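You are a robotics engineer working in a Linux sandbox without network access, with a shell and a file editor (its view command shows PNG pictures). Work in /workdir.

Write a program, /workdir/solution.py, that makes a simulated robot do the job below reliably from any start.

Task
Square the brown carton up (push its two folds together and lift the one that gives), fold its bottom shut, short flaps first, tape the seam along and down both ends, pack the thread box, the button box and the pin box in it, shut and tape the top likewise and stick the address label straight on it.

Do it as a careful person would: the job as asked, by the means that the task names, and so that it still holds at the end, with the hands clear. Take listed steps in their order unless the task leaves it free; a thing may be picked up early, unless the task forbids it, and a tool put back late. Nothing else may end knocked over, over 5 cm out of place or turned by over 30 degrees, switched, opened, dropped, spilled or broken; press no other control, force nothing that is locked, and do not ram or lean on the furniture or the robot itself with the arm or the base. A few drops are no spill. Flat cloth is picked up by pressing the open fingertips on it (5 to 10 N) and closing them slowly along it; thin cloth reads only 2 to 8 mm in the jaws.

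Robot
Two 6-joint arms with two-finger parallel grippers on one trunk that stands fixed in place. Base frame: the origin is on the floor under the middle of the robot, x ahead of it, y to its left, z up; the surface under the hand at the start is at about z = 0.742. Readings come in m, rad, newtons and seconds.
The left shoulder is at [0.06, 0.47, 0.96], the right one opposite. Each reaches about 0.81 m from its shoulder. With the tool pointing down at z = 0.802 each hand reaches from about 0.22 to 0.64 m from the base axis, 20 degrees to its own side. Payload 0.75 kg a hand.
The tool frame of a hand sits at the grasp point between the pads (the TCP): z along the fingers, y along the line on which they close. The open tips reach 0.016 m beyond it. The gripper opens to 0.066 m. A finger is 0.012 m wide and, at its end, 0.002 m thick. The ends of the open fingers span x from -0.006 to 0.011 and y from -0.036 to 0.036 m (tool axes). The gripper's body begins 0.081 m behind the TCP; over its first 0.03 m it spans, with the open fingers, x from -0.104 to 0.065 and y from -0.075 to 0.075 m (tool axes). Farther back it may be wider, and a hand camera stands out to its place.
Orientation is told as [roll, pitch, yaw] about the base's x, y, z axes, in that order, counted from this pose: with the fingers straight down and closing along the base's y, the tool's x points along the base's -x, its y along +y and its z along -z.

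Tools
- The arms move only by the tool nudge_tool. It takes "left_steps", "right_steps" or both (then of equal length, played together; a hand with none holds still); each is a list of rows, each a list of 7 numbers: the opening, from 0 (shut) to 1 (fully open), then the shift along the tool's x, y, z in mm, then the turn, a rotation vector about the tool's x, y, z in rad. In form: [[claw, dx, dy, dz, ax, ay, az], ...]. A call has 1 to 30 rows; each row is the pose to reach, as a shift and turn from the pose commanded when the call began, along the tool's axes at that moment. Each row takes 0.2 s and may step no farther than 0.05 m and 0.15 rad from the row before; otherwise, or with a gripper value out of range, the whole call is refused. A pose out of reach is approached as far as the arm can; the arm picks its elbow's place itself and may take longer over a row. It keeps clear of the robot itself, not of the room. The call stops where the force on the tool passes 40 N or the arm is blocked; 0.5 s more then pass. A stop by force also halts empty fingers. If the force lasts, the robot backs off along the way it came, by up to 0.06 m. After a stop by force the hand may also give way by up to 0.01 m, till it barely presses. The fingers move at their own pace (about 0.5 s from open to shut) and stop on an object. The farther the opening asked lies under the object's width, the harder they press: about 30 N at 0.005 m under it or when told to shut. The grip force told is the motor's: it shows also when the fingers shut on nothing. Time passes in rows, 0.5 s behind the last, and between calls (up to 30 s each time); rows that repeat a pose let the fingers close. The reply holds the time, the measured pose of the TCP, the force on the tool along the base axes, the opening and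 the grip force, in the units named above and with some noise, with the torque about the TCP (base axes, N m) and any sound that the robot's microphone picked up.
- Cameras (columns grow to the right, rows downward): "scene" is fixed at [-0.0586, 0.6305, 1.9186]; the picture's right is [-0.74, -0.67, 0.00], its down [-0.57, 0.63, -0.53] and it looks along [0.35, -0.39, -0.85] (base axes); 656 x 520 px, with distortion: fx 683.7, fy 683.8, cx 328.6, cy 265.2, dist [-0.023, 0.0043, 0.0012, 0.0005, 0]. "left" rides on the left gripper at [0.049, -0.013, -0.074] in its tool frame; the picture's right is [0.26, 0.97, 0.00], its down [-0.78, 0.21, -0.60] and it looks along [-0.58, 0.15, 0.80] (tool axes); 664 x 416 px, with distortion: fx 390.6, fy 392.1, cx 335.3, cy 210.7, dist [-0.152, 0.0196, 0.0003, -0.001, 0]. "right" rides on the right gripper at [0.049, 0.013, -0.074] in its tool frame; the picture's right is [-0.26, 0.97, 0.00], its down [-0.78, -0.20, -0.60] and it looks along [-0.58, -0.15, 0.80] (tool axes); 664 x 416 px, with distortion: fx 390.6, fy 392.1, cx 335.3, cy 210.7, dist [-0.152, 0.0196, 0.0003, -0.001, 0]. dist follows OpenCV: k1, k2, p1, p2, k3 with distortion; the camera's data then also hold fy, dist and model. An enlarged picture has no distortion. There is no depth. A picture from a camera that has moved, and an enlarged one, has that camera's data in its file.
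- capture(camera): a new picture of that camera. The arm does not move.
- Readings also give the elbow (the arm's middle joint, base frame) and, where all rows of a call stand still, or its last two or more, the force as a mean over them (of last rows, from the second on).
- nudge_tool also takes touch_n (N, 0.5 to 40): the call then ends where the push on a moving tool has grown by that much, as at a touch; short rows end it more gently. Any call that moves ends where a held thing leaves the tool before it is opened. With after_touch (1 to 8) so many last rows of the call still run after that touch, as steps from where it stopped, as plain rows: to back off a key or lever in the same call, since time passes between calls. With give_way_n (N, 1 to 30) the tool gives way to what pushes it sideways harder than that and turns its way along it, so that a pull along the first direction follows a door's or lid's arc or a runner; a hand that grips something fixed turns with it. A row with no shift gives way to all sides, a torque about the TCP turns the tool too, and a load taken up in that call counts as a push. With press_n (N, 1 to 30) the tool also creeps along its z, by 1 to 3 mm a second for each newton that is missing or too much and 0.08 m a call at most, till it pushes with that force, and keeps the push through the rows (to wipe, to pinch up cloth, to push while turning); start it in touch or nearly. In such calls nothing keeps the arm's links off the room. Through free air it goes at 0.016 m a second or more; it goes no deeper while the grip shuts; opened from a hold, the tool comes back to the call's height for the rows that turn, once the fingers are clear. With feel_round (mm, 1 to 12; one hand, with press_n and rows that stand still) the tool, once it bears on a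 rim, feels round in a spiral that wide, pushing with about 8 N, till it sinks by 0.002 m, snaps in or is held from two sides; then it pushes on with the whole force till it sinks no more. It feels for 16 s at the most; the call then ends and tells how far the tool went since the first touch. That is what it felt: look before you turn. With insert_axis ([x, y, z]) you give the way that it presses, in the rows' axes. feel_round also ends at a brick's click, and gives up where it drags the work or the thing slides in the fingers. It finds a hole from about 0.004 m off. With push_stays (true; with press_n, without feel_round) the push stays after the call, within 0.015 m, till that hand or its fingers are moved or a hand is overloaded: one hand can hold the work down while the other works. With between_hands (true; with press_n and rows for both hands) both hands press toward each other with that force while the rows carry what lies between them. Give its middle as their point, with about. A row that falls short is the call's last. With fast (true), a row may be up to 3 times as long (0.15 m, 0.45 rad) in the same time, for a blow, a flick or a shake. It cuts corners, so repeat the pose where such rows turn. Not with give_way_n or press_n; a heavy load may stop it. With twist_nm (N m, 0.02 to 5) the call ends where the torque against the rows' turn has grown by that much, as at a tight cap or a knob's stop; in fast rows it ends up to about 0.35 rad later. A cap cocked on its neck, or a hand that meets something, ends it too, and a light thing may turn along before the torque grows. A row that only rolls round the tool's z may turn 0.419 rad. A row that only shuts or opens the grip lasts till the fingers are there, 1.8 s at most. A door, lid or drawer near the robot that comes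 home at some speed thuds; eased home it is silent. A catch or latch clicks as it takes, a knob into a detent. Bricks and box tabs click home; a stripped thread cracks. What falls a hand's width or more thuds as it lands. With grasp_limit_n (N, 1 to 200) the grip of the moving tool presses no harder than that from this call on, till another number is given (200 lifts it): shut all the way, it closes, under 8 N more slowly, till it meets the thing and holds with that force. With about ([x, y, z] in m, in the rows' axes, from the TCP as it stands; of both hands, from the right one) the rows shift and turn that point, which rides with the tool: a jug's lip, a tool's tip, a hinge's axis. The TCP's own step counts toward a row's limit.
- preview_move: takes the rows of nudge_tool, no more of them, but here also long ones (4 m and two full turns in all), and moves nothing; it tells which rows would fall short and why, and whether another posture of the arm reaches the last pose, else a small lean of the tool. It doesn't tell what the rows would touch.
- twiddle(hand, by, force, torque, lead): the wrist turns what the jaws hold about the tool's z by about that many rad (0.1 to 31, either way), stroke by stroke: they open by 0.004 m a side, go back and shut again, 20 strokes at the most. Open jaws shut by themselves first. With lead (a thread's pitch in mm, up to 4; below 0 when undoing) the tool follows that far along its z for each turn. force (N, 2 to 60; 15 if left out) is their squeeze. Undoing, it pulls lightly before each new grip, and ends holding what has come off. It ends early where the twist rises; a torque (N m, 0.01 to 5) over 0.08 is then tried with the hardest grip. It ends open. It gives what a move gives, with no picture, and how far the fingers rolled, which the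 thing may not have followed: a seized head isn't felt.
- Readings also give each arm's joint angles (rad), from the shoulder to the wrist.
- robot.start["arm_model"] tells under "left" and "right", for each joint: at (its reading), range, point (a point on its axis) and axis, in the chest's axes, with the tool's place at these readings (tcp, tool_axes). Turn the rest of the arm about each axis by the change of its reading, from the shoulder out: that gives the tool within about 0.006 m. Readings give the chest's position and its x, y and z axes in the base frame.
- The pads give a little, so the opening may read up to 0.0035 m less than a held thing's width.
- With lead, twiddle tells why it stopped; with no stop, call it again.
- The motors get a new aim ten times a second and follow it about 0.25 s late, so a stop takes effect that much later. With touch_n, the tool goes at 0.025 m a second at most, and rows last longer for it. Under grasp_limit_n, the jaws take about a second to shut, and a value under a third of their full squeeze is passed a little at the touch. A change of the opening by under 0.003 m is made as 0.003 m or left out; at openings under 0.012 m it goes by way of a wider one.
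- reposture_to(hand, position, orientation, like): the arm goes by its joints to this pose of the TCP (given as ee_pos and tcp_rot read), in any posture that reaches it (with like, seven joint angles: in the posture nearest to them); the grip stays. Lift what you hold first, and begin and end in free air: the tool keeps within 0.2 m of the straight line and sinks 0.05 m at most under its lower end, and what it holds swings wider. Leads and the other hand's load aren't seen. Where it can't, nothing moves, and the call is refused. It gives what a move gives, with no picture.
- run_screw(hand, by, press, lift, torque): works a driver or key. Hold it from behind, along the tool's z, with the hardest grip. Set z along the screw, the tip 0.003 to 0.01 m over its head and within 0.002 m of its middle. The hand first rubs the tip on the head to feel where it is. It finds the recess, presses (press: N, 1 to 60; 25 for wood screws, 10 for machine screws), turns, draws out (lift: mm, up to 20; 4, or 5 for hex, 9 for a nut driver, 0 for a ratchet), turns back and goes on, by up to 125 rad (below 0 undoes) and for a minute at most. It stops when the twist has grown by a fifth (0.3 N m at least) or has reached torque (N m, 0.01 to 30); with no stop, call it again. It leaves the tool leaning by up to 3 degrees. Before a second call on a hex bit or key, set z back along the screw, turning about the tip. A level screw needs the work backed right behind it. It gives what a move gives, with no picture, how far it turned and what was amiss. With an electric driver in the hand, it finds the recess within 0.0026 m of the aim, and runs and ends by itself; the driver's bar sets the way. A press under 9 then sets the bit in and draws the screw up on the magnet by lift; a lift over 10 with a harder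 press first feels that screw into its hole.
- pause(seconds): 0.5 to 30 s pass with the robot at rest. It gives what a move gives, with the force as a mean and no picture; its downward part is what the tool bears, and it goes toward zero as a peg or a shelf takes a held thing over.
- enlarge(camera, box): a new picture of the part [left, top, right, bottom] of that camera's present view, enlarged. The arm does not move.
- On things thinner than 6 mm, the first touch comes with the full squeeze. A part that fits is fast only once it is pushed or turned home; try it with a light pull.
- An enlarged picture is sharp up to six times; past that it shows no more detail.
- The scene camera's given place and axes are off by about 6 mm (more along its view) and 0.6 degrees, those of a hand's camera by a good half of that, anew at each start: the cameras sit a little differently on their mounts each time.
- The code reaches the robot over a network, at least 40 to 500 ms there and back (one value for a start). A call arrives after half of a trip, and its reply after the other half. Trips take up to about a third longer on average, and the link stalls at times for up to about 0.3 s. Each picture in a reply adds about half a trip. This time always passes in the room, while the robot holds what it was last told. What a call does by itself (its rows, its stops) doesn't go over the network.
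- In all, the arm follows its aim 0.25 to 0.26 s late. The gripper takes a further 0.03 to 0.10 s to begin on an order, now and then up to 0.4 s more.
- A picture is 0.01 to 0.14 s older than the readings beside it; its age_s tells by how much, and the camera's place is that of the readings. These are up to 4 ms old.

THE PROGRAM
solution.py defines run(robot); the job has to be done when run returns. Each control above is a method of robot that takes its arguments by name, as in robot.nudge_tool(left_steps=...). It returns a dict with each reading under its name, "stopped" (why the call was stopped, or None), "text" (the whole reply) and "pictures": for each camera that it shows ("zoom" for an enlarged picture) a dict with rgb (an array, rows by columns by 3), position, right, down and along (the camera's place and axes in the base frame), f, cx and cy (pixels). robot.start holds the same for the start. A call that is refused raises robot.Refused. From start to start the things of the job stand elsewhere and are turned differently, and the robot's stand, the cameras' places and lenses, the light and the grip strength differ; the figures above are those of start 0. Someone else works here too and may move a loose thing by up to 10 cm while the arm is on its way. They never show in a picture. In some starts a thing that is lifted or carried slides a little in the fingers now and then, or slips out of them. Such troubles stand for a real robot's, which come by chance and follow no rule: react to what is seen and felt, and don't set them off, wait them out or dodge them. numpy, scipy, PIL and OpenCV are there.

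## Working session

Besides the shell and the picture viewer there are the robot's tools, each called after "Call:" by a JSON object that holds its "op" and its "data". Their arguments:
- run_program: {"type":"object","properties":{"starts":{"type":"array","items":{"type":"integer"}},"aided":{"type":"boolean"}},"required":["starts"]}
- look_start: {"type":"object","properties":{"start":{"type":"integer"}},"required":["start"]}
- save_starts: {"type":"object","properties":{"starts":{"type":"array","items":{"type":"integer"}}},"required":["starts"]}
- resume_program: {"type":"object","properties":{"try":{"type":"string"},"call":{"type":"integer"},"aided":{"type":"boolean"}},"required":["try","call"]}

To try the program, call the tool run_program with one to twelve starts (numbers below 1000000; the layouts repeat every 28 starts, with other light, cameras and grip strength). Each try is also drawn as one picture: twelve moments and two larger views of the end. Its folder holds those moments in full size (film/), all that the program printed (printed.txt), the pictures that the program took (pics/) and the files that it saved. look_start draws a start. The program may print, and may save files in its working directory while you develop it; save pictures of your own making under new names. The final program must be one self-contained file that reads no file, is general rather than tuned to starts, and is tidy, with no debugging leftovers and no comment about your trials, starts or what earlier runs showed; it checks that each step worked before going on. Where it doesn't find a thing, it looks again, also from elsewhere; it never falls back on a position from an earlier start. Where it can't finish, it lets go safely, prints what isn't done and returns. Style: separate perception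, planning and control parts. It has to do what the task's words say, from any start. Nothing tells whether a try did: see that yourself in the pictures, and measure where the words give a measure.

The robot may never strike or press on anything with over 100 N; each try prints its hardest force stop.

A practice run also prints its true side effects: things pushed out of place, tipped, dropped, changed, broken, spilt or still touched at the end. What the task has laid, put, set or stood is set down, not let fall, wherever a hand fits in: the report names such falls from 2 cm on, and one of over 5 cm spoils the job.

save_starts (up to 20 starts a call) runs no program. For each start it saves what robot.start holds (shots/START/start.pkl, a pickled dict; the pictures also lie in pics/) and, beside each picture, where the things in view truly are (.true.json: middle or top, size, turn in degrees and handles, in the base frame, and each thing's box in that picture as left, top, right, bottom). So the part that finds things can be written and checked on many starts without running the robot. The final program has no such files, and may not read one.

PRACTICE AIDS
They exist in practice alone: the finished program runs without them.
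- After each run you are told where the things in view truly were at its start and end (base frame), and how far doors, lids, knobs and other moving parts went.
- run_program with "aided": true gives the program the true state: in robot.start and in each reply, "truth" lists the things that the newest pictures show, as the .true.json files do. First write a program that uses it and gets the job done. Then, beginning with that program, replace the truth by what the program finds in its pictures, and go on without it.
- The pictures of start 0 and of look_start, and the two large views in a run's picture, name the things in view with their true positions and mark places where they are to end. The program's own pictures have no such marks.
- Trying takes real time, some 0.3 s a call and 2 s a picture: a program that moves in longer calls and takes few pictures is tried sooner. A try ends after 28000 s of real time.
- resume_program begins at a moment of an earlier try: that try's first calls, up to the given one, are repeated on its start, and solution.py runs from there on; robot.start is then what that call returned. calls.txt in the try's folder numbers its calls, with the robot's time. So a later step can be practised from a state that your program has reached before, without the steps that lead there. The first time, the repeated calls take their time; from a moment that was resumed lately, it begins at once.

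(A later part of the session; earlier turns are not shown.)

```bash
cd /workdir; cat src/56_paths2.py
```

```text
# ---- turning the standing carton ----

def turning_paths(carton, target):
    """Ways in which the left hand can turn the open carton by its near flap and draw it along."""
    for lean, roll in itertools.product((0, 12, 24, 36), (-90, 90)):
        path = []
        for share in np.linspace(0, 1, 9):
            stage = glide(carton, target, min(1.3 * share, 1))
            top = carton.top + share ** 2 * (target.top - carton.top)
            hinge = top - (LENGTH + CARD) / 2 * stage.u - SHORT_FLAP_DROP * Z
            R = aimed(heading(stage.u), share ** 2 * lean, roll)
            path.append(Goal(hinge + 0.029 * blend(Z, -stage.u, share ** 2 * lean), R, 0.7, ZERO))
        yield [path[0].by(0.075 * Z)] + path


# ---- folding flaps: the flap's angle, the fingertip's radius, tilt, opening and force ----

SHORT_FOLD = ((-12, 0.088, 22, 0.7, 0), (-16, 0.055, 22, 0.7, 0), (0, 0.053, 22, 0.7, 0),
              (20, 0.053, 22, 0.7, 3), (45, 0.052, 22, 0.7, 4), (70, 0.05, 22, 0.5, 4),
              (90, 0.046, 22, 0.2, 4), (115, 0.042, 20, 0, 5), (135, 0.04, 15, 0, 5),
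              (160, 0.036, 12, 0, 6))
SHORT_RETURN = ((135, 0.04, 15, 0, 3), (110, 0.04, 20, 0, 0), (80, 0.04, 22, 0, 0),
                (45, 0.06, 22, 0, 0), (20, 0.11, 22, 0, 0))
LONG_FOLD = ((-10, 0.095, 30, 0.7, 0), (-16, 0.052, 30, 0.7, 0), (0, 0.05, 30, 0.7, 0),
             (25, 0.05, 30, 0.7, 4), (45, 0.05, 35, 0.5, 5), (70, 0.048, 38, 0.3, 5),
             (92, 0.045, 38, 0.1, 6))
LONG_RETURN = ((70, 0.048, 38, 0.1, 2), (40, 0.05, 35, 0.1, 0), (10, 0.08, 35, 0.1, 0))


def on_flap(side, hinge, inward, lean, angle, radius, tilt, grip, force):
    """The fingers astride a flap, with the pad of the outer one on it."""
    R = turn(inward, lean) @ aimed(heading(inward), tilt, -90 if side == LEFT else 90)
    pad = vec(0.003, -JAW / 2 * grip * np.sign(R[:, 1] @ inward), TIP)
    normal = blend(inward, -Z, angle)
    point = hinge + radius * blend(Z, inward, angle) - 0.002 * normal
    R = within_reach(side, point, R, pad)
    return Goal(point - R @ pad, R, grip, force * normal)


def folding_paths(carton, short, stages, obstacles):
    """Paths on which both hands fold a pair of flaps together, and their strain."""
    paths = {}
    for side, sign in zip(SIDES, (1, -1)):
        if short:
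            inward = sign * carton.u
            hinge = (carton.top - (LENGTH + CARD) / 2 * inward - SHORT_FLAP_DROP * Z
                     + 0.02 * blend(carton.u, carton.v, carton.corner_angle))
            leans = (0, -11, 11) if side == LEFT else (-11, 0, -22)
        else:
            inward = -sign * carton.v
            hinge = carton.top - (WIDTH + CARD) / 2 * inward
            leans = (-22, -11, -33, 0) if side == LEFT else (0, 11, -11)
        paths[side] = easiest(side, ([on_flap(side, hinge, inward, lean, *stage) for stage in stages]
                                     for lean in leans), obstacles)[0]
    return paths, strain(paths, obstacles)


# ---- taping: the roller's place along and above the seam, the handle's rise, the force ----

GUN_GRASP, GUN_GRASP_TILT, GUN_HANG = vec(-0.089, -0.025, -0.007), 24, 48
GUN_BALLS = np.c_[[ROLLER, vec(0.095, -0.033, 0), vec(0.054, -0.038, 0), ZERO, vec(-0.076, -0.023, 0),
                   vec(-0.166, -0.025, 0)], (0.03, 0.03, 0.035, 0.062, 0.03, 0.022)]
HANGING_GUN = KINDS[GUN].model.at(ZERO).carried((GUN_GRASP, aimed(0, GUN_HANG, 180)), HOME)
TAPE_NEAR = ((0.155, 0.03, 72, 0, 0), (0.135, -0.04, 78, 0, 0), (0.124, -0.04, 78, 0, 0))
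TAPE_UP = ((0.116, -0.04, 78, 0, 0), (0.109, -0.04, 78, -7, 0), (0.109, -0.002, 78, -7, 0))
TAPE_OVER = ((0.111, 0.008, 78, -4, 0), (0.111, 0.023, 77, -1, 0))
TAPE_IN = ((0.088, 0.021, 77, -1, 0),)
TAPE_ON = ((0.085, 0.014, 77, -1, -12), (0.035, 0.014, 77, -1, -12))
TAPE_ALONG = ((-0.03, 0.014, 65, -1, -12), (-0.09, 0.014, 45, -1, -10), (-0.092, 0.015, 30, 0, -4))
TAPE_OFF = ((-0.106, 0.013, 29, 0, -6), (-0.116, 0.008, 28, 0, -3), (-0.118, -0.009, 28, 0, 0))
TAPE_PRESS = ((-0.113, -0.011, 28, 5, -1),)
TAPE_TAIL = 0.04
TAPE_AWAY = ((-0.13, -0.02, 50, 0, 0), (-0.13, 0.04, 58, 0, 0), (-0.1, 0.065, 62, 0, 0))


def cargo_of(held, balls):
    return np.c_[held.p + balls[:, :3] @ held.R.T, balls[:, 3]]


def gun_grasps(gun):
    for tilt in (GUN_GRASP_TILT, GUN_GRASP_TILT + 5):
        goal = Goal(gun.point(GUN_GRASP), gun.R @ aimed(0, tilt, 180), 0.6, ZERO)
        yield [goal.by(0.07 * Z), goal]


def taping_path(carton, held, stages):
    """Goals for the hand that holds the gun, which lies as held in its frame."""
    path = []
    for along, above, rise, inward, down in stages:
        ahead = -blend(-carton.u, Z, rise)
        R = np.column_stack([ahead, np.cross(ahead, carton.v), -carton.v]) @ held.R.T
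        roller = carton.top + along * carton.u + above * Z
        path.append(Goal(roller - R @ held.point(ROLLER), R, 0.0, inward * carton.u + down * Z))
    return path


def seam_holds(carton):
    """Paths on which the left hand's open fingers come down on both long flaps."""
    for tilt in (45, 52, 38):
        goal = tips_at(carton.top - 0.04 * carton.u + 0.003 * Z, aimed(heading(carton.u), tilt), 1.0, ZERO)
        yield [goal.by(0.06 * Z), goal]


def side_holds(carton):
    """Paths on which the left hand's shut tips come down on the carton beside the tape."""
    point = carton.top + 0.055 * carton.v + 0.003 * Z
    for swing in (0, 15, 30):
        R = within_reach(LEFT, point + 0.05 * Z, aimed(heading(-carton.v) + swing, 40, -90))
        goal = tips_at(point, R, 0.0, ZERO)
        yield [goal.by(0.05 * Z), goal]


# ---- turning the carton over between two edges ----

DIAGONAL = np.degrees(np.arctan2(WIDTH, LENGTH))
EDGE_GRIPS = {LEFT: (58, 45, -15), RIGHT: (45, 45, 0)}


def at_edge(side, middle, axis_heading, angle, squeeze=0.0, out=0.0):
    """Open jaws round an upright edge of the carton, turned by angle about its diagonal."""
    axis = bearing(axis_heading)
    inward = axis if side == LEFT else -axis
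    first, last, swing = EDGE_GRIPS[side]
    level = np.cos(np.radians(angle))
    tilt = 90 - (90 - (first if level > 0 else last)) * level
    R = turn(Z, swing) @ turn(axis, angle) @ aimed(heading(inward), tilt, 180)
    return tips_at(middle - (0.0935 + out) * inward, R, 1.0, squeeze * inward)


def turning_over(carton, target):
    """The middle between the hands, the heading of the diagonal and the angle, step by step."""
    start, end = carton.centre - 0.011 * Z, target.centre + 0.011 * Z
    first, last = heading(carton.u) - DIAGONAL, heading(target.u) + DIAGONAL
    stages = [(start + height * Z, first, 0) for height in (0, 0.03, 0.06)]
    for share in np.linspace(0, 1, 19)[1:]:
        middle = start + share * (end - start)
        middle[2] = np.interp(share, (0, 0.15, 0.5, 0.75, 1), (
            start[2] + 0.06, MAT_Z + 0.185, MAT_Z + 0.185, MAT_Z + 0.165, end[2] + 0.07))
        stages.append((middle, first + share * (last - first), 180 * share))
    return stages + [(end + height * Z, last, 180) for height in (0.035, 0)]


def edge_paths(stages, squeeze=0.0, out=0.0):
    return {side: [at_edge(side, *stage, squeeze, out) for stage in stages] for side in SIDES}


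# ---- packing: the end that a box goes to, the hand's tilt at the table and in the carton, and
# the least height of the hand there ----

PACKING = {"thread box": (1, -6, 16, 0.818), "button box": (-1, -18, 16, 0.818),
           "pin box": (0, -12, 20, 0.807)}
FLOOR_Z = MAT_Z + 2 * CARD


def in_carton(carton, height, pitch, toward):
    """The left hand in the open carton, swung so that its tips are toward one end (-1 to 1)."""
    R = turn(Z, heading(carton.v)) @ turn(X, -25 * toward) @ aimed(0, pitch)
    p = carton.centre + 0.034 * carton.v + 0.05 * toward * carton.u
    return Goal(vec(p[0], p[1], height), R, 0.9, ZERO)


def packing_path(carton, held, name):
    """The left hand's way down into the carton until the box nears the floor, and out again."""
    toward, _, pitch, lowest = PACKING[name]
    down = in_carton(carton, 0, pitch, toward)
    height = max(lowest, FLOOR_Z - held.carried(HOME, down[:2]).corners(0)[:, 2].min())
    way_in = ((1.01, pitch + 15, 0), (0.93, pitch, 0), (0.87, pitch - 5, 0),
              (max(0.845, height + 0.015), pitch - 3, 0.3 * toward),
              (height + 0.008, pitch, toward), (height, pitch, toward))
    way_out = ((height + 0.025, pitch, 0.8 * toward), (0.88, pitch, 0.3 * toward),
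               (0.95, pitch + 10, 0), (1.0, pitch + 15, 0))
    return [[in_carton(carton, *stage)._replace(grip=None) for stage in way]
            for way in (way_in, way_out)]


# ---- the label: the fingertips' place along and above it, and the fingers' slope ----

LABEL_ASIDE, LABEL_PINCH = 0.032, vec(0.015 - LABEL_LENGTH / 2, 0, 0)
LABEL_LAYING = ((-0.02, 0.09, 35), (-0.018, 0.052, 35), (-0.026, 0.03, 30), (-0.031, 0.012, 25),
                (-0.033, 0.006, 22))
LABEL_LEAVING = ((-0.033, 0.01, 22), (-0.072, 0.01, 22), (-0.085, 0.05, 30))
LABEL_BALLS = np.array([(0.015, 0, 0, 0.04)])


def pinched_label(roll):
    """The label in the frame of a hand that has pinched its end."""
    return Thing(LABEL_SHAPE, -LABEL_PINCH, LEVEL).carried(tips_at(ZERO, aimed(0, 90, roll))[:2], HOME)


def label_grasps(feeder):
    """Paths on which the fingers close on the label's free end and peel it off the feeder."""
    ahead, point = feeder.R[:, 0], feeder.point(LABEL_PINCH)
    for tilt in (45, 40, 34, 28):
        goal = tips_at(point, aimed(heading(ahead), tilt, -90), 1.0, ZERO)
        yield [goal.by(0.05 * Z), goal, goal.by(0.002 * Z, grip=0.3)] + [
            goal.by(up * Z + on * ahead, grip=0.0)
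            for up, on in ((0.006, 0), (0.02, 0), (0.05, 0.012), (0.08, 0.03), (0.13, 0.04))]


def label_path(carton, held, stages, grip=0.0):
    """Goals for the hand that holds the label, which lies as held in its frame."""
    path = []
    for along, above, rise in stages:
        R = carton.R @ turn(Y, rise) @ held.R.T
        point = carton.top + carton.R @ vec(along, LABEL_ASIDE, above + 0.002)
        path.append(Goal(point - R @ held.point(LABEL_PINCH), R, grip, ZERO))
    return path


def wiping_paths(carton):
    """Paths on which the left hand's shut tips come down on the middle of the label."""
    point = carton.top + carton.R @ vec(-0.005, LABEL_ASIDE + 0.002, 0.002)
    for swing in (0, -12, 12):
        R = within_reach(LEFT, point + 0.05 * Z + 0.04 * carton.u,
                         aimed(heading(-carton.v) + swing, 40, -90))
        goal = tips_at(point, R, 0.0, ZERO)
        yield [goal.by(0.05 * Z), goal]


# ---- the places to work at ----

def standing_cost(carton, fixed, mat):
    """How near a standing carton is to other things and to the edges of the mat and table."""
    points, radii = footprint(carton)
    beyond = np.maximum(np.abs(points - mat.p).max(0)[:2] - MAT_HALF, 0)
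    return (np.maximum(1 - fixed.gap(points, radii) / 0.025, 0) ** 2 + 2 * beyond.sum()
            + (beyond[0] / 0.045) ** 3)


def gun_stretch(carton, held):
    """0 if the arm stays well bent all along the seam, 1 if it gets too straight to feel force."""
    path = taping_path(carton, held, TAPE_NEAR + TAPE_OVER + TAPE_OFF + TAPE_PRESS)
    span = max(norm(goal.p - HAND_LENGTH * goal.R[:, 2] - SHOULDER[RIGHT]) for goal in path)
    return max((span - 0.55) / 0.038, 0) ** 2


def closing_costs(carton, fixed):
    """The strains of shutting and taping the carton, one by one."""
    yield gun_stretch(carton, HANGING_GUN)
    stages = TAPE_NEAR[:2] + TAPE_OVER[1:] + TAPE_ALONG + TAPE_PRESS + TAPE_AWAY[:2]
    yield strain({RIGHT: taping_path(carton, HANGING_GUN, stages)}, fixed,
                 cargo_of(HANGING_GUN, GUN_BALLS))
    yield easiest(LEFT, seam_holds(carton), fixed)[1]
    yield easiest(LEFT, side_holds(carton), fixed)[1]
    yield folding_paths(carton, True, SHORT_FOLD[::3], fixed)[1]
    yield folding_paths(carton, False, LONG_FOLD[::3], fixed)[1]


def cheapest(trials, first_cost, further_costs):
    """The trial with the least sum of costs, and that sum; hopeless ones are dropped early."""
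    best, least = None, np.inf
    for total, trial in sorted(((first_cost(trial), trial) for trial in trials), key=lambda e: e[0]):
        costs = further_costs(trial)
        while total < least:
            cost = next(costs, None)
            if cost is None:
                best, least = trial, total
            else:
                total += cost
    return best, least


def plan_standing_place(fixed, mat, wish, yaws, lower_shut, further_costs):
    """The easiest place for the standing carton near a wished-for x, y and yaw."""
    trials = [standing_carton((x, y), yaw, lower_shut=lower_shut) for x in np.arange(0.38, 0.53, 0.015)
              for y in wish[1] + np.arange(-0.045, 0.12, 0.015) for yaw in yaws]
    return cheapest(trials, lambda trial: standing_cost(trial, fixed, mat) + 0.01 * abs(
        heading(trial.u) - wish[2]) + norm(trial.centre[:2] - wish[:2]), further_costs)


def bottom_costs(carton, fixed):
    yield strain(edge_paths(turning_over(carton, carton)[:3:2], out=0.02), fixed)
    yield from closing_costs(carton, fixed)


def top_costs(carton, fixed):
    yield strain({RIGHT: label_path(carton, pinched_label(-90), LABEL_LAYING[::4] + LABEL_LEAVING)}, fixed)
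    yield from closing_costs(carton, fixed)


def packing_costs(carton, fixed):
    yield strain({LEFT: [in_carton(carton, *stage) for stage in (
        (1.01, 31, 0), (0.93, 16, 0), (0.818, 16, 1), (0.818, 16, -1))]}, fixed)


def plan_closing_place(fixed, fixed_without_gun, mat, top):
    costs = top_costs if top else bottom_costs
    return plan_standing_place(fixed, mat, CLOSING_PLACE, range(-42, -12, 3), top,
                               lambda trial: costs(trial, fixed_without_gun))[0]


def plan_packing_place(fixed, mat, carton):
    """Where to set the carton down when it is turned over."""
    def costs(trial):
        yield from packing_costs(trial, fixed)
        yield strain(edge_paths(turning_over(carton, trial)[::2]), fixed)

    return plan_standing_place(fixed, mat, PACKING_PLACE, range(-120, -89, 5), True, costs)[0]
```

```bash
cd /workdir; cat src/60_control.py src/70_workplace.py src/80_survey.py
```

```text
# ======================================================================================
# Control
# ======================================================================================

class Stopped(Trouble):
    """The robot ended a move early."""


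class Hand:
    """What is known of one arm. Poses are true ones, save sent and read, which are the robot's."""

    def __init__(self, side):
        self.side = side
        self.offsets = np.zeros(6)
        self.read_q = self.read = self.opening = self.force = None
        self.aim = Goal(grip=1.0, push=ZERO)
        self.sent, self.in_step = None, False
        self.rubbing, self.bias = np.zeros(6), np.zeros(6)
        self.let_go()

    def let_go(self):
        self.load, self.load_centre = 0.0, ZERO
        self.held = self.cargo = self.tool_point = self.upright = None

    def hold(self, thing, balls):
        """Notes where the held thing is now; the balls cover it in its own frame."""
        self.held = thing.carried(self.pose, HOME)
        self.cargo = cargo_of(self.held, balls)

    def take_reading(self, reply):
        signs = vec(-1, 1, 1, -1, 1, -1) if self.side == LEFT else 1
        self.read_q = np.delete(reply[self.side + "_joint angles"], 2) * signs
        R = Rotation.from_euler("xyz", reply[self.side + "_tcp_rot"]).as_matrix() @ DOWN
        self.read = (np.array(reply[self.side + "_ee_pos"], float), R)
        self.opening = reply[self.side + "_grip_width"]
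        self.force = np.array(reply[self.side + "_contact_force"], float)

    @property
    def q(self):
        return self.read_q + self.offsets

    @property
    def pose(self):
        return corrected(self.side, self.read_q, self.offsets, self.read)

    @property
    def aimed_q(self):
        q = nearest_form(posture(self.side, self.aim.p, self.aim.R), self.q)
        return self.q if np.isnan(q).any() else q

    @property
    def tips(self):
        p, R = self.pose
        return p + TIP * R[:, 2]

    def point(self, pose=None):
        p, R = pose or self.pose
        return p if self.tool_point is None else p + R @ self.tool_point

    def distance(self, goal):
        p, R = self.pose
        return norm(goal.p - p) + 0.1 * norm(rotvec(goal.R.T @ R))

    def nearest(self, commands):
        return int(np.argmin([self.distance(command.goal) for command in commands]))

    def commands(self, path):
        """The poses to send so that the hand follows the path in spite of sag and friction."""
        p, R, pushes = (np.array([getattr(goal, key) for goal in path])
                        for key in ("p", "R", "push"))
        start = self.aimed_q
        q = joint_path(self.side, p, R, start)
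        if joint_room(q).min() < 0:
            raise Trouble(f"the {self.side} hand cannot reach {p[joint_room(q).argmin()].round(3)}")
        chain = Chain(self.side, q)
        point = self.point((chain.p, chain.R))
        travel = np.diff(q, axis=0, prepend=start[None])
        if self.tool_point is None:
            gain = np.diff(pushes, axis=0, prepend=self.aim.push[None])
            travel += chain.torques(point, gain) / JOINT_STIFFNESS
        rubbing = [self.rubbing]
        for step in travel:
            rubbing.append(np.clip(rubbing[-1] + step / 0.003, -1, 1))
        torques = chain.torques(point, pushes) - chain.weight_torques(self.load, self.load_centre)
        sag = torques / JOINT_STIFFNESS
        lag = (JOINT_FRICTION + JOINT_DRAG * np.abs(sag)) * rubbing[1:]
        sent = Chain(self.side, q - self.offsets + self.bias + sag + lag)
        return [Command(*entry) for entry in zip(sent.p, sent.R, path, rubbing[1:])]


class Command(NamedTuple):
    p: np.ndarray
    R: np.ndarray
    goal: Goal
    rubbing: np.ndarray


def steps_between(a, b, step, spin):
    return int(np.ceil(max(norm(b.p - a.p) / step, norm(rotvec(a.R.T @ b.R)) / spin) - 1e-6))


class Arms:
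    """Moves the two hands along paths."""

    def __init__(self, robot):
        self.robot = robot
        self.hands = {side: Hand(side) for side in SIDES}
        self.sounds = []
        self._note(robot.start)
        for hand in self.hands.values():
            hand.sent = hand.read
            hand.aim = Goal(*hand.pose, 1.0, ZERO)

    def __getitem__(self, side):
        return self.hands[side]

    def _note(self, reply):
        if "left_ee_pos" in reply:
            for hand in self.hands.values():
                hand.take_reading(reply)
        self.sounds += str(reply.get("heard") or "").replace(",", " ").split()

    def call(self, tool, **arguments):
        try:
            reply = getattr(self.robot, tool)(**arguments)
        except self.robot.Refused as refusal:
            raise Trouble(f"{tool} was refused: {refusal}") from None
        self._note(reply)
        return reply

    def wait(self, seconds):
        self.call("pause", seconds=seconds)

    def calibrate(self, side, offsets):
        hand = self[side]
        p, R = corrected(side, hand.aimed_q - hand.offsets, offsets - hand.offsets, hand.aim[:2])
        hand.aim, hand.offsets = hand.aim._replace(p=p, R=R), offsets

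    def get_in_step(self, side):
        """In free air: sends a whole pose, so that what the robot was told is known again."""
        hand = self[side]
        if hand.in_step:
            return
        p, R = hand.read[0] + 0.015 * Z, hand.read[1]
        try:
            self.call("reposture_to", hand=side, position=p.tolist(),
                      orientation=Rotation.from_matrix(R @ DOWN).as_euler("xyz").tolist())
        except Trouble:
            return
        hand.sent, hand.in_step, hand.bias = (p, R), True, np.zeros(6)
        hand.aim = Goal(*hand.pose, hand.aim.grip, ZERO)

    def move(self, paths, step=0.03, spin=0.12, hold=0, restarts=0, **options):
        """Plays a goal or a list of goals for each hand named in paths, all in time.

        After a stop it goes on from where the hands are, so many times as restarts allows.
        """
        paths = self._fill(paths, step, spin, hold)
        rows = self._limit({side: self[side].commands(path) for side, path in paths.items()})
        count = len(next(iter(rows.values())))
        turning = max(sum(norm(rotvec(a.R.T @ b.R)) for a, b in zip(row, row[1:]))
                      for row in rows.values())
        size = int(np.ceil(count / np.ceil(count / (30 if turning < 2.5 else 18))))
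        for first in range(0, count, size):
            part = {side: row[first:first + size] for side, row in rows.items()}
            try:
                self._send(part, options)
            except Stopped:
                if not restarts:
                    raise
                done = first + max(self[side].nearest(row) for side, row in part.items())
                self.move({side: [command.goal for command in row[done:]] for side, row in rows.items()},
                          step, spin, 0, restarts - 1, **options)
                return

    def _fill(self, paths, step, spin, hold):
        filled = {side: [self[side].aim] for side in paths}
        for goals in zip(*([path] if isinstance(path, Goal) else path for path in paths.values())):
            ends = [(path[-1], Goal(*(old if new is None else new
                                      for old, new in zip(path[-1], goal))))
                    for path, goal in zip(filled.values(), goals)]
            count = max(max(steps_between(a, b, step, spin), int(np.ceil(
                norm(b.push - a.push) / 4 - 1e-6)), 1) for a, b in ends)
            for path, (a, b) in zip(filled.values(), ends):
                path += [between(a, b, share)._replace(push=a.push + share * (b.push - a.push))
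                         for share in np.arange(1, count + 1) / count]
        return {side: path[1:] + path[-1:] * hold for side, path in filled.items()}

    def _limit(self, rows):
        """Splits the steps that the robot would refuse as too long."""
        limited = {side: [Goal(*self[side].sent)] for side in rows}
        for commands in zip(*rows.values()):
            ends = [(row[-1], command) for row, command in zip(limited.values(), commands)]
            count = max(1, *(steps_between(a, b, 0.049, 0.148) for a, b in ends))
            for row, (a, b) in zip(limited.values(), ends):
                row += [between(a, b, share) for share in np.arange(1, count + 1) / count]
        return {side: row[1:] for side, row in limited.items()}

    def _send(self, rows, options):
        steps = {}
        for side, row in rows.items():
            p, R = self[side].sent
            steps[side + "_steps"] = [
                np.r_[c.goal.grip, 1000 * R.T @ (c.p - p), rotvec(R.T @ c.R)].tolist() for c in row]
        reply = self.call("nudge_tool", **steps, **options)
        short = "out of reach" in reply["text"]
        for side, row in rows.items():
            hand, last = self[side], row[-1]
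            if reply["stopped"] or short:
                last, hand.in_step = row[hand.nearest(row)], False
            hand.sent, hand.aim, hand.rubbing = last[:2], last.goal, last.rubbing
        if "commanded pose is now the measured" in reply["text"]:
            for hand in self.hands.values():
                hand.sent, hand.aim = hand.read, Goal(*hand.pose, hand.aim.grip, ZERO)
        for hand in (self[side] for side in rows):
            if hand.distance(hand.aim) > 0.07:
                short, hand.in_step = True, False
        if reply["stopped"] or short:
            raise Stopped(reply["stopped"] or "a hand could not follow its path")

    def shift(self, side, by, **options):
        self.move({side: Goal(self[side].aim.p + by)}, **options)

    def grip(self, side, opening, hold=3, **options):
        self.move({side: Goal(grip=opening)}, hold=hold, **options)

    def settle(self, *sides, tolerance=0.001):
        """In free air: works off what the hands still lack of their aims."""
        for _ in range(3):
            paths = {}
            for hand in (self[side] for side in sides):
                if norm(hand.point() - hand.point(hand.aim[:2])) > tolerance:
                    error = hand.aimed_q - hand.q
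                    error[np.abs(error) < 0.001] = 0
                    rubbing = np.where(error != 0, np.sign(error), hand.rubbing)
                    hand.bias = np.clip(
                        hand.bias + error * np.where(rubbing * hand.rubbing > 0, 1, 0.5), -0.06, 0.06)
                    hand.rubbing, paths[hand.side] = rubbing, hand.aim
            if not paths:
                return
            self.move(paths)

    def level(self, side, height):
        """Works a hand to a height in small steps."""
        for _ in range(6):
            lack = height - self[side].pose[0][2]
            if abs(lack) > 0.0005:
                self.shift(side, np.clip(0.7 * lack, -0.002, 0.002) * Z)

    def feel(self, side, direction, distance=0.03, step=0.003):
        """Steps in a direction until the hand stays behind; returns where, or None."""
        hand, least = self[side], np.inf
        for _ in range(int(distance / step) + 1):
            self.shift(side, step * direction)
            lag = (hand.aim.p - hand.pose[0]) @ direction
            if lag - least > 0.9 * step:
                return hand.pose[0]
            least = min(lag, least + 0.0005)
        return None
class Workplace:
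    """The arms, the cameras and what is known of the things on the table."""

    def __init__(self, robot):
        self.arms = Arms(robot)
        self.scene = {k: v for k, v in robot.start["pictures"]["scene"].items()}
        self.scene_eye = camera_pose(self.scene)[0]
        self.calibration = None
        self.things = {}
        self.gun_grasp = self.gun_home = None
        self.tumbled = set()
        self.fixtures = {"table": TABLE, "stand": STAND, "clutter": CLUTTER,
                         "poster": backdrop(0.56)}

    def blocks(self, skip=()):
        return ([block for name, block in self.fixtures.items() if name not in skip]
                + [block for name, thing in self.things.items() if name not in skip
                   for block in thing.blocks()])

    def others(self, name):
        return [thing for other, thing in self.things.items() if other != name]

    def fixed(self, without=None, boxes=False):
        """What the hands must keep clear of wherever they work, the table aside."""
        return Obstacles(self.blocks(("table", "mat", CARTON, without, *(() if boxes else BOX_SIZES))))

    def take_up(self, side, name, balls):
        """Notes that a hand holds a thing, which the balls cover in its own frame."""
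        hand = self.arms[side]
        hand.hold(self.things.pop(name), balls)

    def put_down(self, side, name):
        hand = self.arms[side]
        self.things[name] = hand.held.carried(HOME, hand.pose)
        hand.let_go()

    def obstacles(self, side, skip=()):
        other = self.arms[OTHER[side]]
        return Obstacles(self.blocks(skip),
                         Chain(other.side, other.q).balls(other.aim.grip, other.cargo))

    def travel(self, side, goal, skip=(), room=0.025):
        self.arms.get_in_step(side)
        route = plan_route(self.arms[side], goal, self.obstacles(side, skip), room)
        self.arms.move({side: route}, step=0.04, spin=0.14)

    def withdraw(self, side):
        """Eases an empty hand off whatever it touches or pinches, and backs it away."""
        hand = self.arms[side]
        p, R = hand.pose
        grip = 0.0 if hand.opening < 0.0015 else min(1.0, hand.opening / JAW + 0.3)
        for goal in (Goal(p, R, grip, ZERO), Goal(p - 0.03 * R[:, 2] + 0.015 * Z),
                     Goal(p - 0.05 * R[:, 2] + 0.04 * Z)):
            try:
                self.arms.move({side: goal}, step=0.01, hold=1)
            except Trouble:
                pass

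    def take_places(self, goals):
        """Takes hands to their goals, after moving an arm aside that is in the way of one."""
        for side, goal in goals.items():
            mine = Chain(side, posture(side, goal.p, goal.R)).balls(1.0, self.arms[side].cargo)
            if gap_between(mine, self.obstacles(side).balls) < 0.03:
                self.rest(OTHER[side], around(goal.p, 0.1))
        for side, goal in goals.items():
            self.travel(side, goal)

    def rest(self, side, targets):
        self.travel(side, plan_rest(self.arms[side], targets, self.obstacles(side), self.scene_eye))

    def shoot(self, camera, box=None):
        if box is None:
            picture = self.arms.call("capture", camera=camera)["pictures"][camera]
        else:
            picture = self.arms.call("enlarge", camera=camera, box=box)["pictures"]["zoom"]
        centres, radii = zip(*(Chain(side, self.arms[side].q).silhouette(
            self.arms[side].opening / JAW) for side in SIDES))
        q = None if camera == "scene" else self.arms[camera].read_q
        return Shot(camera, picture, q, (np.vstack(centres), np.concatenate(radii)))

    def shoot_closely(self, point, radius):
        """An enlarged picture of the scene camera round a point, or the whole if that is off it."""
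        position, axes = camera_pose(self.scene)
        x, y, depth = (point - position) @ axes
        centre = self.scene["f"] * vec(x, y) / depth + (self.scene["cx"], self.scene["cy"])
        half = max(self.scene["f"] * radius / depth, 45) * vec(1.2, 1)
        size = self.scene["rgb"].shape[1::-1]
        low, high = np.clip(centre - half, 0, size), np.clip(centre + half, 0, size)
        if (high - low).min() < 40:
            return self.shoot("scene")
        return self.shoot("scene", [int(v) for v in (*low, *high)])

    def view(self, camera):
        return self.calibration.view(self.shoot(camera))

    def close_view(self, point, radius):
        return self.calibration.view(self.shoot_closely(point, radius))

    def look(self, side, point, radius, direction, distance=0.27):
        """Takes the hand's camera to a place from which it sees round a point; gives its view."""
        self.travel(side, plan_look(self.arms[side], around(point, radius), direction, distance,
                                    self.obstacles(side), self.scene_eye))
        return self.view(side)
# ======================================================================================
# The job
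# ======================================================================================

MIDDLE = vec(0.43, 0.03, MAT_Z)
WHOLE_TABLE = (0.2, 0.75, -0.6, 0.65)
LOOKS = (vec(0.3, 0, -1), vec(0.2, 0.7, -1), vec(0.9, 0, -1), vec(0.2, -0.6, -1))


def calibrate(place):
    """Finds the mat, and from pictures of it the errors of both arms and all cameras."""
    for side in SIDES:
        place.rest(side, around(MIDDLE, 0.2))
    shots = [place.shoot("scene")]
    view = View(shots[0].picture, shots[0].balls)
    mat = sightings(Thing(MAT_SHAPE, MIDDLE, LEVEL), [view], WHOLE_TABLE, (-8, 0, 8))[0]
    mat = refine(mat, [view], (0.02, 0.02, 0, 0, 0, 5))
    poster = find_poster(mat, view)
    place.fixtures["poster"] = poster_block(poster) if poster else backdrop(mat.p[0] + 0.17)
    shots.append(place.shoot_closely(mat.p, 0.24))
    for attempt in range(3):
        for side in SIDES:
            for goal in plan_calibration(place.arms[side], mat, place.obstacles(side), 8, attempt):
                place.travel(side, goal)
                shots.append(place.shoot(side))
            place.rest(side, around(mat.p, 0.2))
        calibration = Calibration(mat)
        cameras = [shot.camera for shot in calibration.fit(shots)]
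        if min(map(cameras.count, SIDES)) >= 6 and "scene" in cameras:
            break
        mat = calibration.mat
    else:
        raise Trouble("the pictures of the mat do not agree with one another")
    place.calibration = calibration
    for side in SIDES:
        place.arms.calibrate(side, calibration.offsets(side))
    place.things["mat"] = calibration.mat


def scan(place):
    """Views of the whole table from the scene camera and both hands."""
    middle = place.things["mat"].p
    for side in SIDES:
        place.rest(side, around(middle, 0.2))
    views = [place.view("scene")] + [place.close_view(middle + y * Y, 0.25) for y in (-0.35, 0, 0.35)]
    for side, y in zip(SIDES, (0.35, -0.33)):
        views += [place.look(side, middle + vec(x, y, 0.02), 0.15, LOOKS[0], 0.33) for x in (-0.06, 0.14)]
    return views


def recognise(place, name, views):
    """A thing's likeliest place in the views, and whether they leave no doubt of it."""
    kind, others, fits = KINDS[name], place.others(name), []
    if name in place.things:
        fits.append(best_fit([place.things[name]], views, others))
    if not fits or fits[0][1] < kind.least:
        thing, fit = find(kind, views, WHOLE_TABLE, others)
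        fits.append((right_way_round(thing, views) if name == CARTON else thing, fit))
        if name in place.tumbled:
            fits.append(find(on_its_side(name), views, WHOLE_TABLE, others))
    thing, fit = max(fits, key=lambda entry: entry[1] - 0.05 * (entry is not fits[0]))
    print("recognise", name, thing.p.round(3), round(heading(thing.R[:, 0])), [round(float(f[1]), 2) for f in fits])
    return thing, fit >= kind.least


def locate(place, name, views):
    """Finds a thing on the table in the views; failing that, looks again from elsewhere."""
    radius = KINDS[name].radius
    thing, sure = recognise(place, name, views)
    for attempt in range(2 * len(LOOKS)):
        if sure:
            break
        if attempt % len(LOOKS) == 2:
            views = scan(place)
        else:
            side = LEFT if thing.p[1] > 0 else RIGHT
            views = [place.look(side, thing.p, radius, LOOKS[attempt % len(LOOKS)], 0.2 + radius / 2),
                     place.close_view(thing.p, radius + 0.1)] + views[:1] * (attempt > 0)
        thing, sure = recognise(place, name, views)
    if not sure:
        raise Trouble(f"the {name} is not to be found")
    place.things[name] = thing
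    return thing


def has_moved(place, name, views, tolerance=0.004):
    """Looks whether a thing still lies where it was taken to lie."""
    before = place.things[name]
    after = locate(place, name, views)
    return (norm(after.p - before.p) > tolerance
            or abs(wrap(heading(after.R[:, 0]) - heading(before.R[:, 0]), KINDS[name].period)) > 5)


def survey(place):
    views, doubtful = scan(place), []
    for name in KINDS:
        thing, sure = recognise(place, name, views)
        if sure:
            place.things[name] = thing
        else:
            doubtful.append(name)
    for name in doubtful:
        locate(place, name, views)
    del place.fixtures["clutter"]
```

```bash
cd /workdir; cat src/82_square.py src/84_close.py
```

```text
def take_box(place, name, along, tilts):
    """Grips a box with the left hand and lifts it off the table."""
    arms = place.arms
    for _ in range(5):
        size = box_extent(name, place.things[name])
        path, _ = easiest(LEFT, box_grasps(place.things[name], size, along, tilts),
                          Obstacles(place.blocks(("table", "mat", name))))
        above, goal = path
        place.travel(LEFT, above)
        if has_moved(place, name, [place.view(LEFT), place.close_view(goal.p, 0.12)], 0.0015):
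            continue
        arms.move({LEFT: goal.by(0.03 * Z)})
        arms.settle(LEFT)
        arms.move({LEFT: goal}, step=0.01)
        arms.grip(LEFT, 0.0, hold=6, grasp_limit_n=12)
        place.take_up(LEFT, name, box_balls(name))
        try:
            arms.move({LEFT: goal.by(0.018 * Z, grip=0.0)}, step=0.008)
        except Stopped:
            pass
        if abs(arms[LEFT].opening - size[1]) < 0.005:
            return
        place.put_down(LEFT, name)
        arms.move({LEFT: [goal, above]}, step=0.015)
    raise Trouble(f"the {name} could not be picked up")


def set_aside(place, name, keep_clear):
    arms, box = place.arms, place.things[name]
    take_box(place, name, 0.0, (0, 10, 20))
    goal = plan_parking(box, arms[LEFT], keep_clear,
                        Obstacles(place.blocks(("table", "mat"))), place.things["mat"])
    place.travel(LEFT, goal.by(0.018 * Z), room=0.004)
    arms.move({LEFT: goal.by(0.001 * Z)}, step=0.008)
    arms.grip(LEFT, 1.0)
    place.put_down(LEFT, name)
    arms.shift(LEFT, 0.07 * Z)
    locate(place, name, [place.view(LEFT), place.close_view(goal.p, 0.12)])


def carton_views(place, radius=0.25):
    carton = place.things[CARTON]
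    return [place.close_view(carton.edge_points(slice(None)).mean(0), radius)] + [place.view(side) for side in SIDES]


def slide_flat(place, target):
    """Presses on the flat carton with both hands and slides it toward the target."""
    arms, carton = place.arms, place.things[CARTON]
    paths = plan_slide(carton, target, place.fixed(boxes=True), 6)
    for side in SIDES:
        place.rest(side, around(carton.p, 0.2))
    for side, path in paths.items():
        place.travel(side, path[0].by(0.05 * Z, push=ZERO))
    if has_moved(place, CARTON, carton_views(place), 0.01):
        return
    arms.move({side: [path[0].by(0.012 * Z, push=ZERO), path[0]] for side, path in paths.items()}, step=0.012)
    arms.move(paths, step=0.012, hold=2)
    arms.move({side: [path[-1].by(push=ZERO), path[-1].by(0.08 * Z, push=ZERO)] for side, path in paths.items()})
    for side in SIDES:
        place.rest(side, around(carton.p, 0.2))
    locate(place, CARTON, carton_views(place))


def lay_out(place):
    """Makes room, and slides the flat carton to where both hands can get at its folds."""
    mat = place.things["mat"]
    for _ in range(12):
        carton = place.things[CARTON]
        target = plan_flat_place(carton, place.fixed(), mat)
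        costs = [flat_place_cost(place_, place.fixed(), mat) for place_ in (carton, target)]
        print("lay out", carton.p.round(3), heading(carton.u), target.p.round(3), heading(target.u), costs)
        if costs[0] < costs[1] + 0.25:
            target = carton
        needed = room_needed(carton, target)
        in_the_way = [name for name in BOX_SIZES
                      if Obstacles(place.things[name].blocks()).gap(*needed) < 0.008]
        if in_the_way:
            set_aside(place, max(in_the_way, key=lambda name: place.things[name].p[1]), needed)
        elif target is carton:
            return
        else:
            slide_flat(place, target)
    raise Trouble("the flat carton could not be slid to a place with room to square it up")


def track(place, views, loose=(), guesses=()):
    """Follows the opened carton in the views; tells whether they leave no doubt of it."""
    carton, fit = track_carton([place.things[CARTON], *guesses], views, place.others(CARTON), loose)
    print("track", carton.centre.round(3), round(heading(carton.u)), carton.joints[:5].round(), round(float(fit), 2))
    if fit > 0.35:
        place.things[CARTON] = carton
    return fit > 0.35


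def inspect(place, loose=(), guesses=()):
    """Looks at the opened carton with the scene camera and each free hand; gives the views."""
    for ahead, aside in ((0.35, 0.5), (0.8, 0.15), (0.0, 0.9)):
        centre = place.things[CARTON].centre
        views = [place.look(side, centre, 0.15, vec(ahead, sign * aside, -1), 0.34)
                 for side, sign in zip(SIDES, (-1, 1)) if place.arms[side].held is None]
        views.insert(0, place.close_view(centre, 0.26))
        if track(place, views, loose, guesses):
            return views
    raise Trouble("the carton does not look as it should")


def carton_has_moved(place, tolerance=0.004):
    """A last look, with the hands in their places, at whether the carton is where it was."""
    before = place.things[CARTON]
    if not track(place, carton_views(place, 0.26)):
        inspect(place)
        return True
    after = place.things[CARTON]
    return norm(after.centre - before.centre) + 0.1 * norm(after.u - before.u) > tolerance


def feel_for_folds(place, rises):
    """Sets the shut tips against the folds of the flat carton, so high above the mat."""
    arms, carton = place.arms, place.things[CARTON]
    spots = {side: beside_fold(side, carton, place.things["mat"]) for side in SIDES}
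    arms.move({side: goal.by(0.011 * Z) for side, (goal, _) in spots.items()})
    arms.settle(*SIDES)
    folds, heights = at_folds(carton, 2, 0, 0, 24, -0.002), {}
    for side, (goal, ground) in spots.items():
        touch = arms.feel(side, -Z)
        if touch is None or abs(touch[2] - goal.p[2]) > 0.006:
            raise Trouble("a hand did not come down on the table beside its fold")
        heights[side] = touch[2] + MAT_Z - ground + rises[side]
        arms.move({side: Goal(vec(*goal.p[:2], heights[side] + 0.002))})
    arms.move({side: Goal(vec(*folds[side].p[:2], heights[side])) for side in SIDES}, step=0.003)
    for side in SIDES:
        arms.level(side, heights[side])


def prise_open(place, rises):
    """Pushes the folds of the flat carton together and lifts the one that gives."""
    arms, carton = place.arms, place.things[CARTON]
    feel_for_folds(place, rises)
    left, right, u = arms[LEFT].aim, arms[RIGHT].aim, carton.u
    stages = [{LEFT: left.by(push=squeeze * u), RIGHT: right.by(lift * Z, push=-squeeze * u)}
              for squeeze, lift in PRISING]
    arms.move(both(stages[:1]), hold=1)
    span = norm(arms[RIGHT].tips - arms[LEFT].tips)
    arms.move(both(stages[1:]), step=0.002)
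    arms.move(both([at_folds(carton, *stage) for stage in OPENING[:2]]), step=0.006, hold=1)
    closer = span - norm(arms[RIGHT].tips - arms[LEFT].tips)
    print("prise", round(span, 4), round(closer, 4))
    if not 0.005 < closer < 0.03 or abs(span - LENGTH - WIDTH) > 0.012:
        arms.move(both([stages[0], {LEFT: left, RIGHT: right}]), step=0.006)
        raise Trouble("the fold did not give")


def square_up(place, rises):
    """Opens the carton past square, so that it springs back to square."""
    arms, carton = place.arms, place.things[CARTON]
    flat = carton.corner_angle < 12
    stages = [stage for stage in OPENING[2 * flat:] + OVERFOLDING if stage[0] > carton.corner_angle]
    tilt = 24 if flat else stages[0][3]
    ready = at_folds(carton, carton.corner_angle, 0, 0, tilt, 0.007 if flat else 0.02)
    place.take_places({side: goal.by(0.05 * Z) for side, goal in ready.items()})
    if has_moved(place, CARTON, carton_views(place)) if flat else carton_has_moved(place):
        return
    if flat:
        prise_open(place, rises)
    else:
        arms.move(both([ready, at_folds(carton, carton.corner_angle, 0, 3, tilt)]), step=0.008)
    arms.move(both([at_folds(carton, *stage) for stage in stages]), step=0.008)
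    arms.wait(10)
    arms.move(both([at_folds(carton, *stage) for stage in LAYING_BACK]), step=0.008)
    away = at_folds(carton, 85, 0, 0, 44, 0.035)
    arms.move({side: [goal.by(0.01 * Z), goal.by(0.06 * Z)] for side, goal in away.items()}, step=0.015)
    place.things[CARTON] = carton.with_joints(0, 88)
    inspect(place, loose=(0,))


def closing_place(place, top):
    return plan_closing_place(place.fixed(boxes=True), place.fixed(without=GUN),
                              place.things["mat"], top)


def stand_up(place):
    """Takes the lying carton by its upper wall and stands it on its top flaps."""
    arms, carton = place.arms, place.things[CARTON]
    target = closing_place(place, False)
    before, grasp, *path = easiest(LEFT, standing_up_paths(carton, target), place.fixed())[0]
    place.rest(RIGHT, around(target.top, 0.15))
    place.travel(LEFT, before)
    if carton_has_moved(place, 0.008):
        return
    arms.settle(LEFT)
    arms.move({LEFT: grasp}, step=0.02)
    arms.grip(LEFT, 0.0, grasp_limit_n=200)
    arms.move({LEFT: path[:-1]}, step=0.02)
    arms.settle(LEFT)
    arms.move({LEFT: path[-1]}, step=0.008)
    arms.grip(LEFT, 0.4)
    arms.move({LEFT: [Goal(path[-1].p + up * Z, turn(target.v, -lean) @ path[-1].R)
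                      for up, lean in ((0.04, 14), (0.11, 28))]})
    standing = target.with_joints(0, carton.corner_angle)
    place.things[CARTON] = standing.at(standing.p + target.centre - standing.centre)
    inspect(place, loose=(0,))
def fold_flaps(place, short):
    """Folds a pair of the upper flaps farther than they are to stay, as they spring back."""
    arms, carton = place.arms, place.things[CARTON]
    fold, back = (SHORT_FOLD, SHORT_RETURN) if short else (LONG_FOLD, LONG_RETURN)
    paths, cost = folding_paths(carton, short, fold + back, place.fixed())
    print("fold", cost)
    place.take_places({side: path[0] for side, path in paths.items()})
    if carton_has_moved(place):
        return
    arms.settle(*SIDES)
    arms.move({side: path[1:len(fold)] for side, path in paths.items()}, step=0.01)
    arms.wait(15)
    arms.move({side: path[len(fold):] for side, path in paths.items()}, step=0.02)
    pair = SHORT_FLAPS if short else LONG_FLAPS
    joints = carton.joints.copy()
    joints[list(pair)] = 85 if short else 52
    place.things[CARTON] = carton.at(joints=joints)
    inspect(place, loose=pair)


def note_gun(hand, gun):
    hand.hold(gun, GUN_BALLS)
    hand.load, hand.load_centre = GUN_MASS, hand.held.p
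    hand.tool_point, hand.upright = hand.held.point(ROLLER), hand.held.R[:, 2]


def measure_gun(place, views):
    """Finds how the gun lies in the right hand; tells whether it is there at all."""
    hand = place.arms[RIGHT]
    if abs(hand.opening - HANDLE_WIDTH) > 0.006:
        return False
    expected = hand.held.carried(HOME, hand.pose)
    gun, fit = fit_held_gun(expected, hand.pose, views, list(place.things.values()))
    print("gun", round(float(fit), 2), (expected.R.T @ (gun.point(ROLLER) - expected.point(ROLLER)) * 1000).round(), np.degrees(rotvec(expected.R.T @ gun.R)).round())
    if fit > 0.3:
        note_gun(hand, gun)
    return fit > 0.3


def take_gun(place):
    """Grips the gun by its handle; lifted, it swings down until it bears on the palm."""
    arms, hand = place.arms, place.arms[RIGHT]
    above, goal = easiest(RIGHT, gun_grasps(place.things[GUN]),
                          Obstacles(place.blocks(("table", "mat", GUN))))[0]
    place.take_places({RIGHT: above})
    if has_moved(place, GUN, [place.view(RIGHT), place.close_view(goal.p, 0.22)], 0.002):
        return
    arms.move({RIGHT: goal.by(0.025 * Z)})
    arms.settle(RIGHT)
    arms.move({RIGHT: goal}, step=0.01)
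    arms.grip(RIGHT, 0.0, hold=4, grasp_limit_n=200)
    if abs(hand.opening - HANDLE_WIDTH) > 0.006:
        raise Trouble("the fingers missed the handle of the gun")
    gun = place.things.pop(GUN)
    if place.gun_home is None:
        place.gun_grasp, place.gun_home = goal, gun
    hand.load, hand.load_centre = GUN_MASS, vec(0.05, 0, 0.03)
    arms.shift(RIGHT, 0.15 * Z, step=0.005)
    note_gun(hand, HANGING_GUN.carried(HOME, hand.pose))


def put_gun(place):
    """Lays the gun down where it was taken from; it swings back as its roller meets the table."""
    arms, hand, goal = place.arms, place.arms[RIGHT], place.gun_grasp._replace(grip=0.0)
    place.travel(RIGHT, goal.by(0.15 * Z))
    hand.tool_point = None
    arms.move({RIGHT: goal.by(0.11 * Z)}, step=0.01)
    arms.move({RIGHT: goal}, step=0.005)
    hand.let_go()
    arms.grip(RIGHT, 0.6)
    arms.shift(RIGHT, 0.08 * Z)
    place.things[GUN], place.gun_home = place.gun_home, None
    locate(place, GUN, [place.view(RIGHT), place.close_view(goal.p, 0.22)])


def bear_down(place, path, force):
    """Brings the left hand down along a path to the top of the carton, and keeps it pressed."""
    arms, goal = place.arms, path[-1]
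    arms.settle(LEFT)
    arms.move({LEFT: [goal.by(0.025 * Z), goal.by(push=-5 * Z), goal.by(push=-force * Z)]}, step=0.01)
    print("bear", (arms[LEFT].pose[0] - goal.p).round(4))
    if abs(arms[LEFT].pose[0][2] - goal.p[2]) > 0.008:
        raise Trouble("the left hand did not come to rest on the shut flaps")


def lift_off(place, side, height=0.06):
    aim = place.arms[side].aim
    place.arms.move({side: [aim.by(push=ZERO), aim.by(height * Z, push=ZERO)]})


def roll(place, stages, hold=0):
    """Takes the gun through stages of the taping; gives the sounds that it made."""
    arms, heard = place.arms, len(place.arms.sounds)
    arms.move({RIGHT: taping_path(place.things[CARTON], arms[RIGHT].held, stages)},
              step=0.006, spin=0.05, hold=hold, restarts=1)
    return arms.sounds[heard:]


def roller_place(place):
    """Where the roller is along and above the seam."""
    carton = place.things[CARTON]
    along, _, above = (place.arms[RIGHT].point() - carton.top) @ carton.R
    return along, above


def start_strip(place):
    """Rolls tape up the far end and on to the long flaps, which the left hand holds shut."""
    arms, hand, carton = place.arms, place.arms[RIGHT], place.things[CARTON]
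    hold = easiest(LEFT, seam_holds(carton), place.fixed())[0]
    place.take_places({LEFT: hold[0], RIGHT: taping_path(carton, hand.held, TAPE_NEAR)[0]})
    if carton_has_moved(place):
        return False
    bear_down(place, hold, 16)
    place.things[CARTON] = place.things[CARTON].with_joints(UPPER, 90, 90, 90, 90)
    if not measure_gun(place, [place.view(LEFT), place.close_view(hand.point() + 0.07 * Z, 0.2)]):
        raise Trouble("the gun is not in the hand as it should be")
    roll(place, TAPE_NEAR[1:])
    arms.settle(RIGHT, tolerance=0.003)
    roll(place, TAPE_UP, hold=2)
    for stages in (TAPE_OVER, TAPE_IN):
        roll(place, stages)
        arms.settle(RIGHT, tolerance=0.004)
    roll(place, TAPE_ON)
    return True


def run_strip(place):
    lift_off(place, LEFT)
    hold = easiest(LEFT, side_holds(place.things[CARTON]), place.fixed())[0]
    place.travel(LEFT, hold[0])
    bear_down(place, hold, 16)
    roll(place, TAPE_ALONG)


def end_strip(place):
    """Rolls the tape down the near end, and tilts the gun until its teeth cut it.

    Pressed on that end, the gun turns in the fingers and prises them open: the wider they are,
    the lower the roller is.
    """
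    arms, hand = place.arms, place.arms[RIGHT]
    roll(place, TAPE_OFF)
    arms.settle(RIGHT, tolerance=0.004)
    opening = hand.opening
    roll(place, TAPE_PRESS)
    along, _, rise, inward, down = TAPE_PRESS[0]
    sunk = np.interp(hand.opening - opening, (0, 0.0011, 0.0035), (0.004, 0.016, 0.03))
    above = min(sunk - TAPE_TAIL, -0.012)
    print("prised", hand.opening - opening, above)
    roll(place, [(along, above, rise, inward, down)])
    cut = any("snap" in roll(place, [(along, above, rise, inward, 0)]) for rise in (44, 52, 60, 68))
    roll(place, TAPE_AWAY[:2])
    lift_off(place, LEFT)
    place.rest(LEFT, around(place.things[CARTON].top, 0.15))
    roll(place, TAPE_AWAY[2:])
    print("cut", cut)


def tape_is_on(place):
    """Looks at the seam and both ends of the carton."""
    carton = place.things[CARTON]
    views = [place.look(side, carton.top + sign * 0.09 * carton.u, 0.06, -sign * carton.u - 1.2 * Z, 0.22)
             for side, sign in zip(SIDES, (-1, 1))]
    for side in SIDES:
        place.rest(side, around(carton.top, 0.15))
    views.insert(0, place.close_view(carton.centre, 0.2))
    if not track(place, views):
        views += inspect(place)
    marks = tape_marks(place.things[CARTON], views)
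    print("tape", marks.round(2))
    return not (marks < 0.08).any()
```

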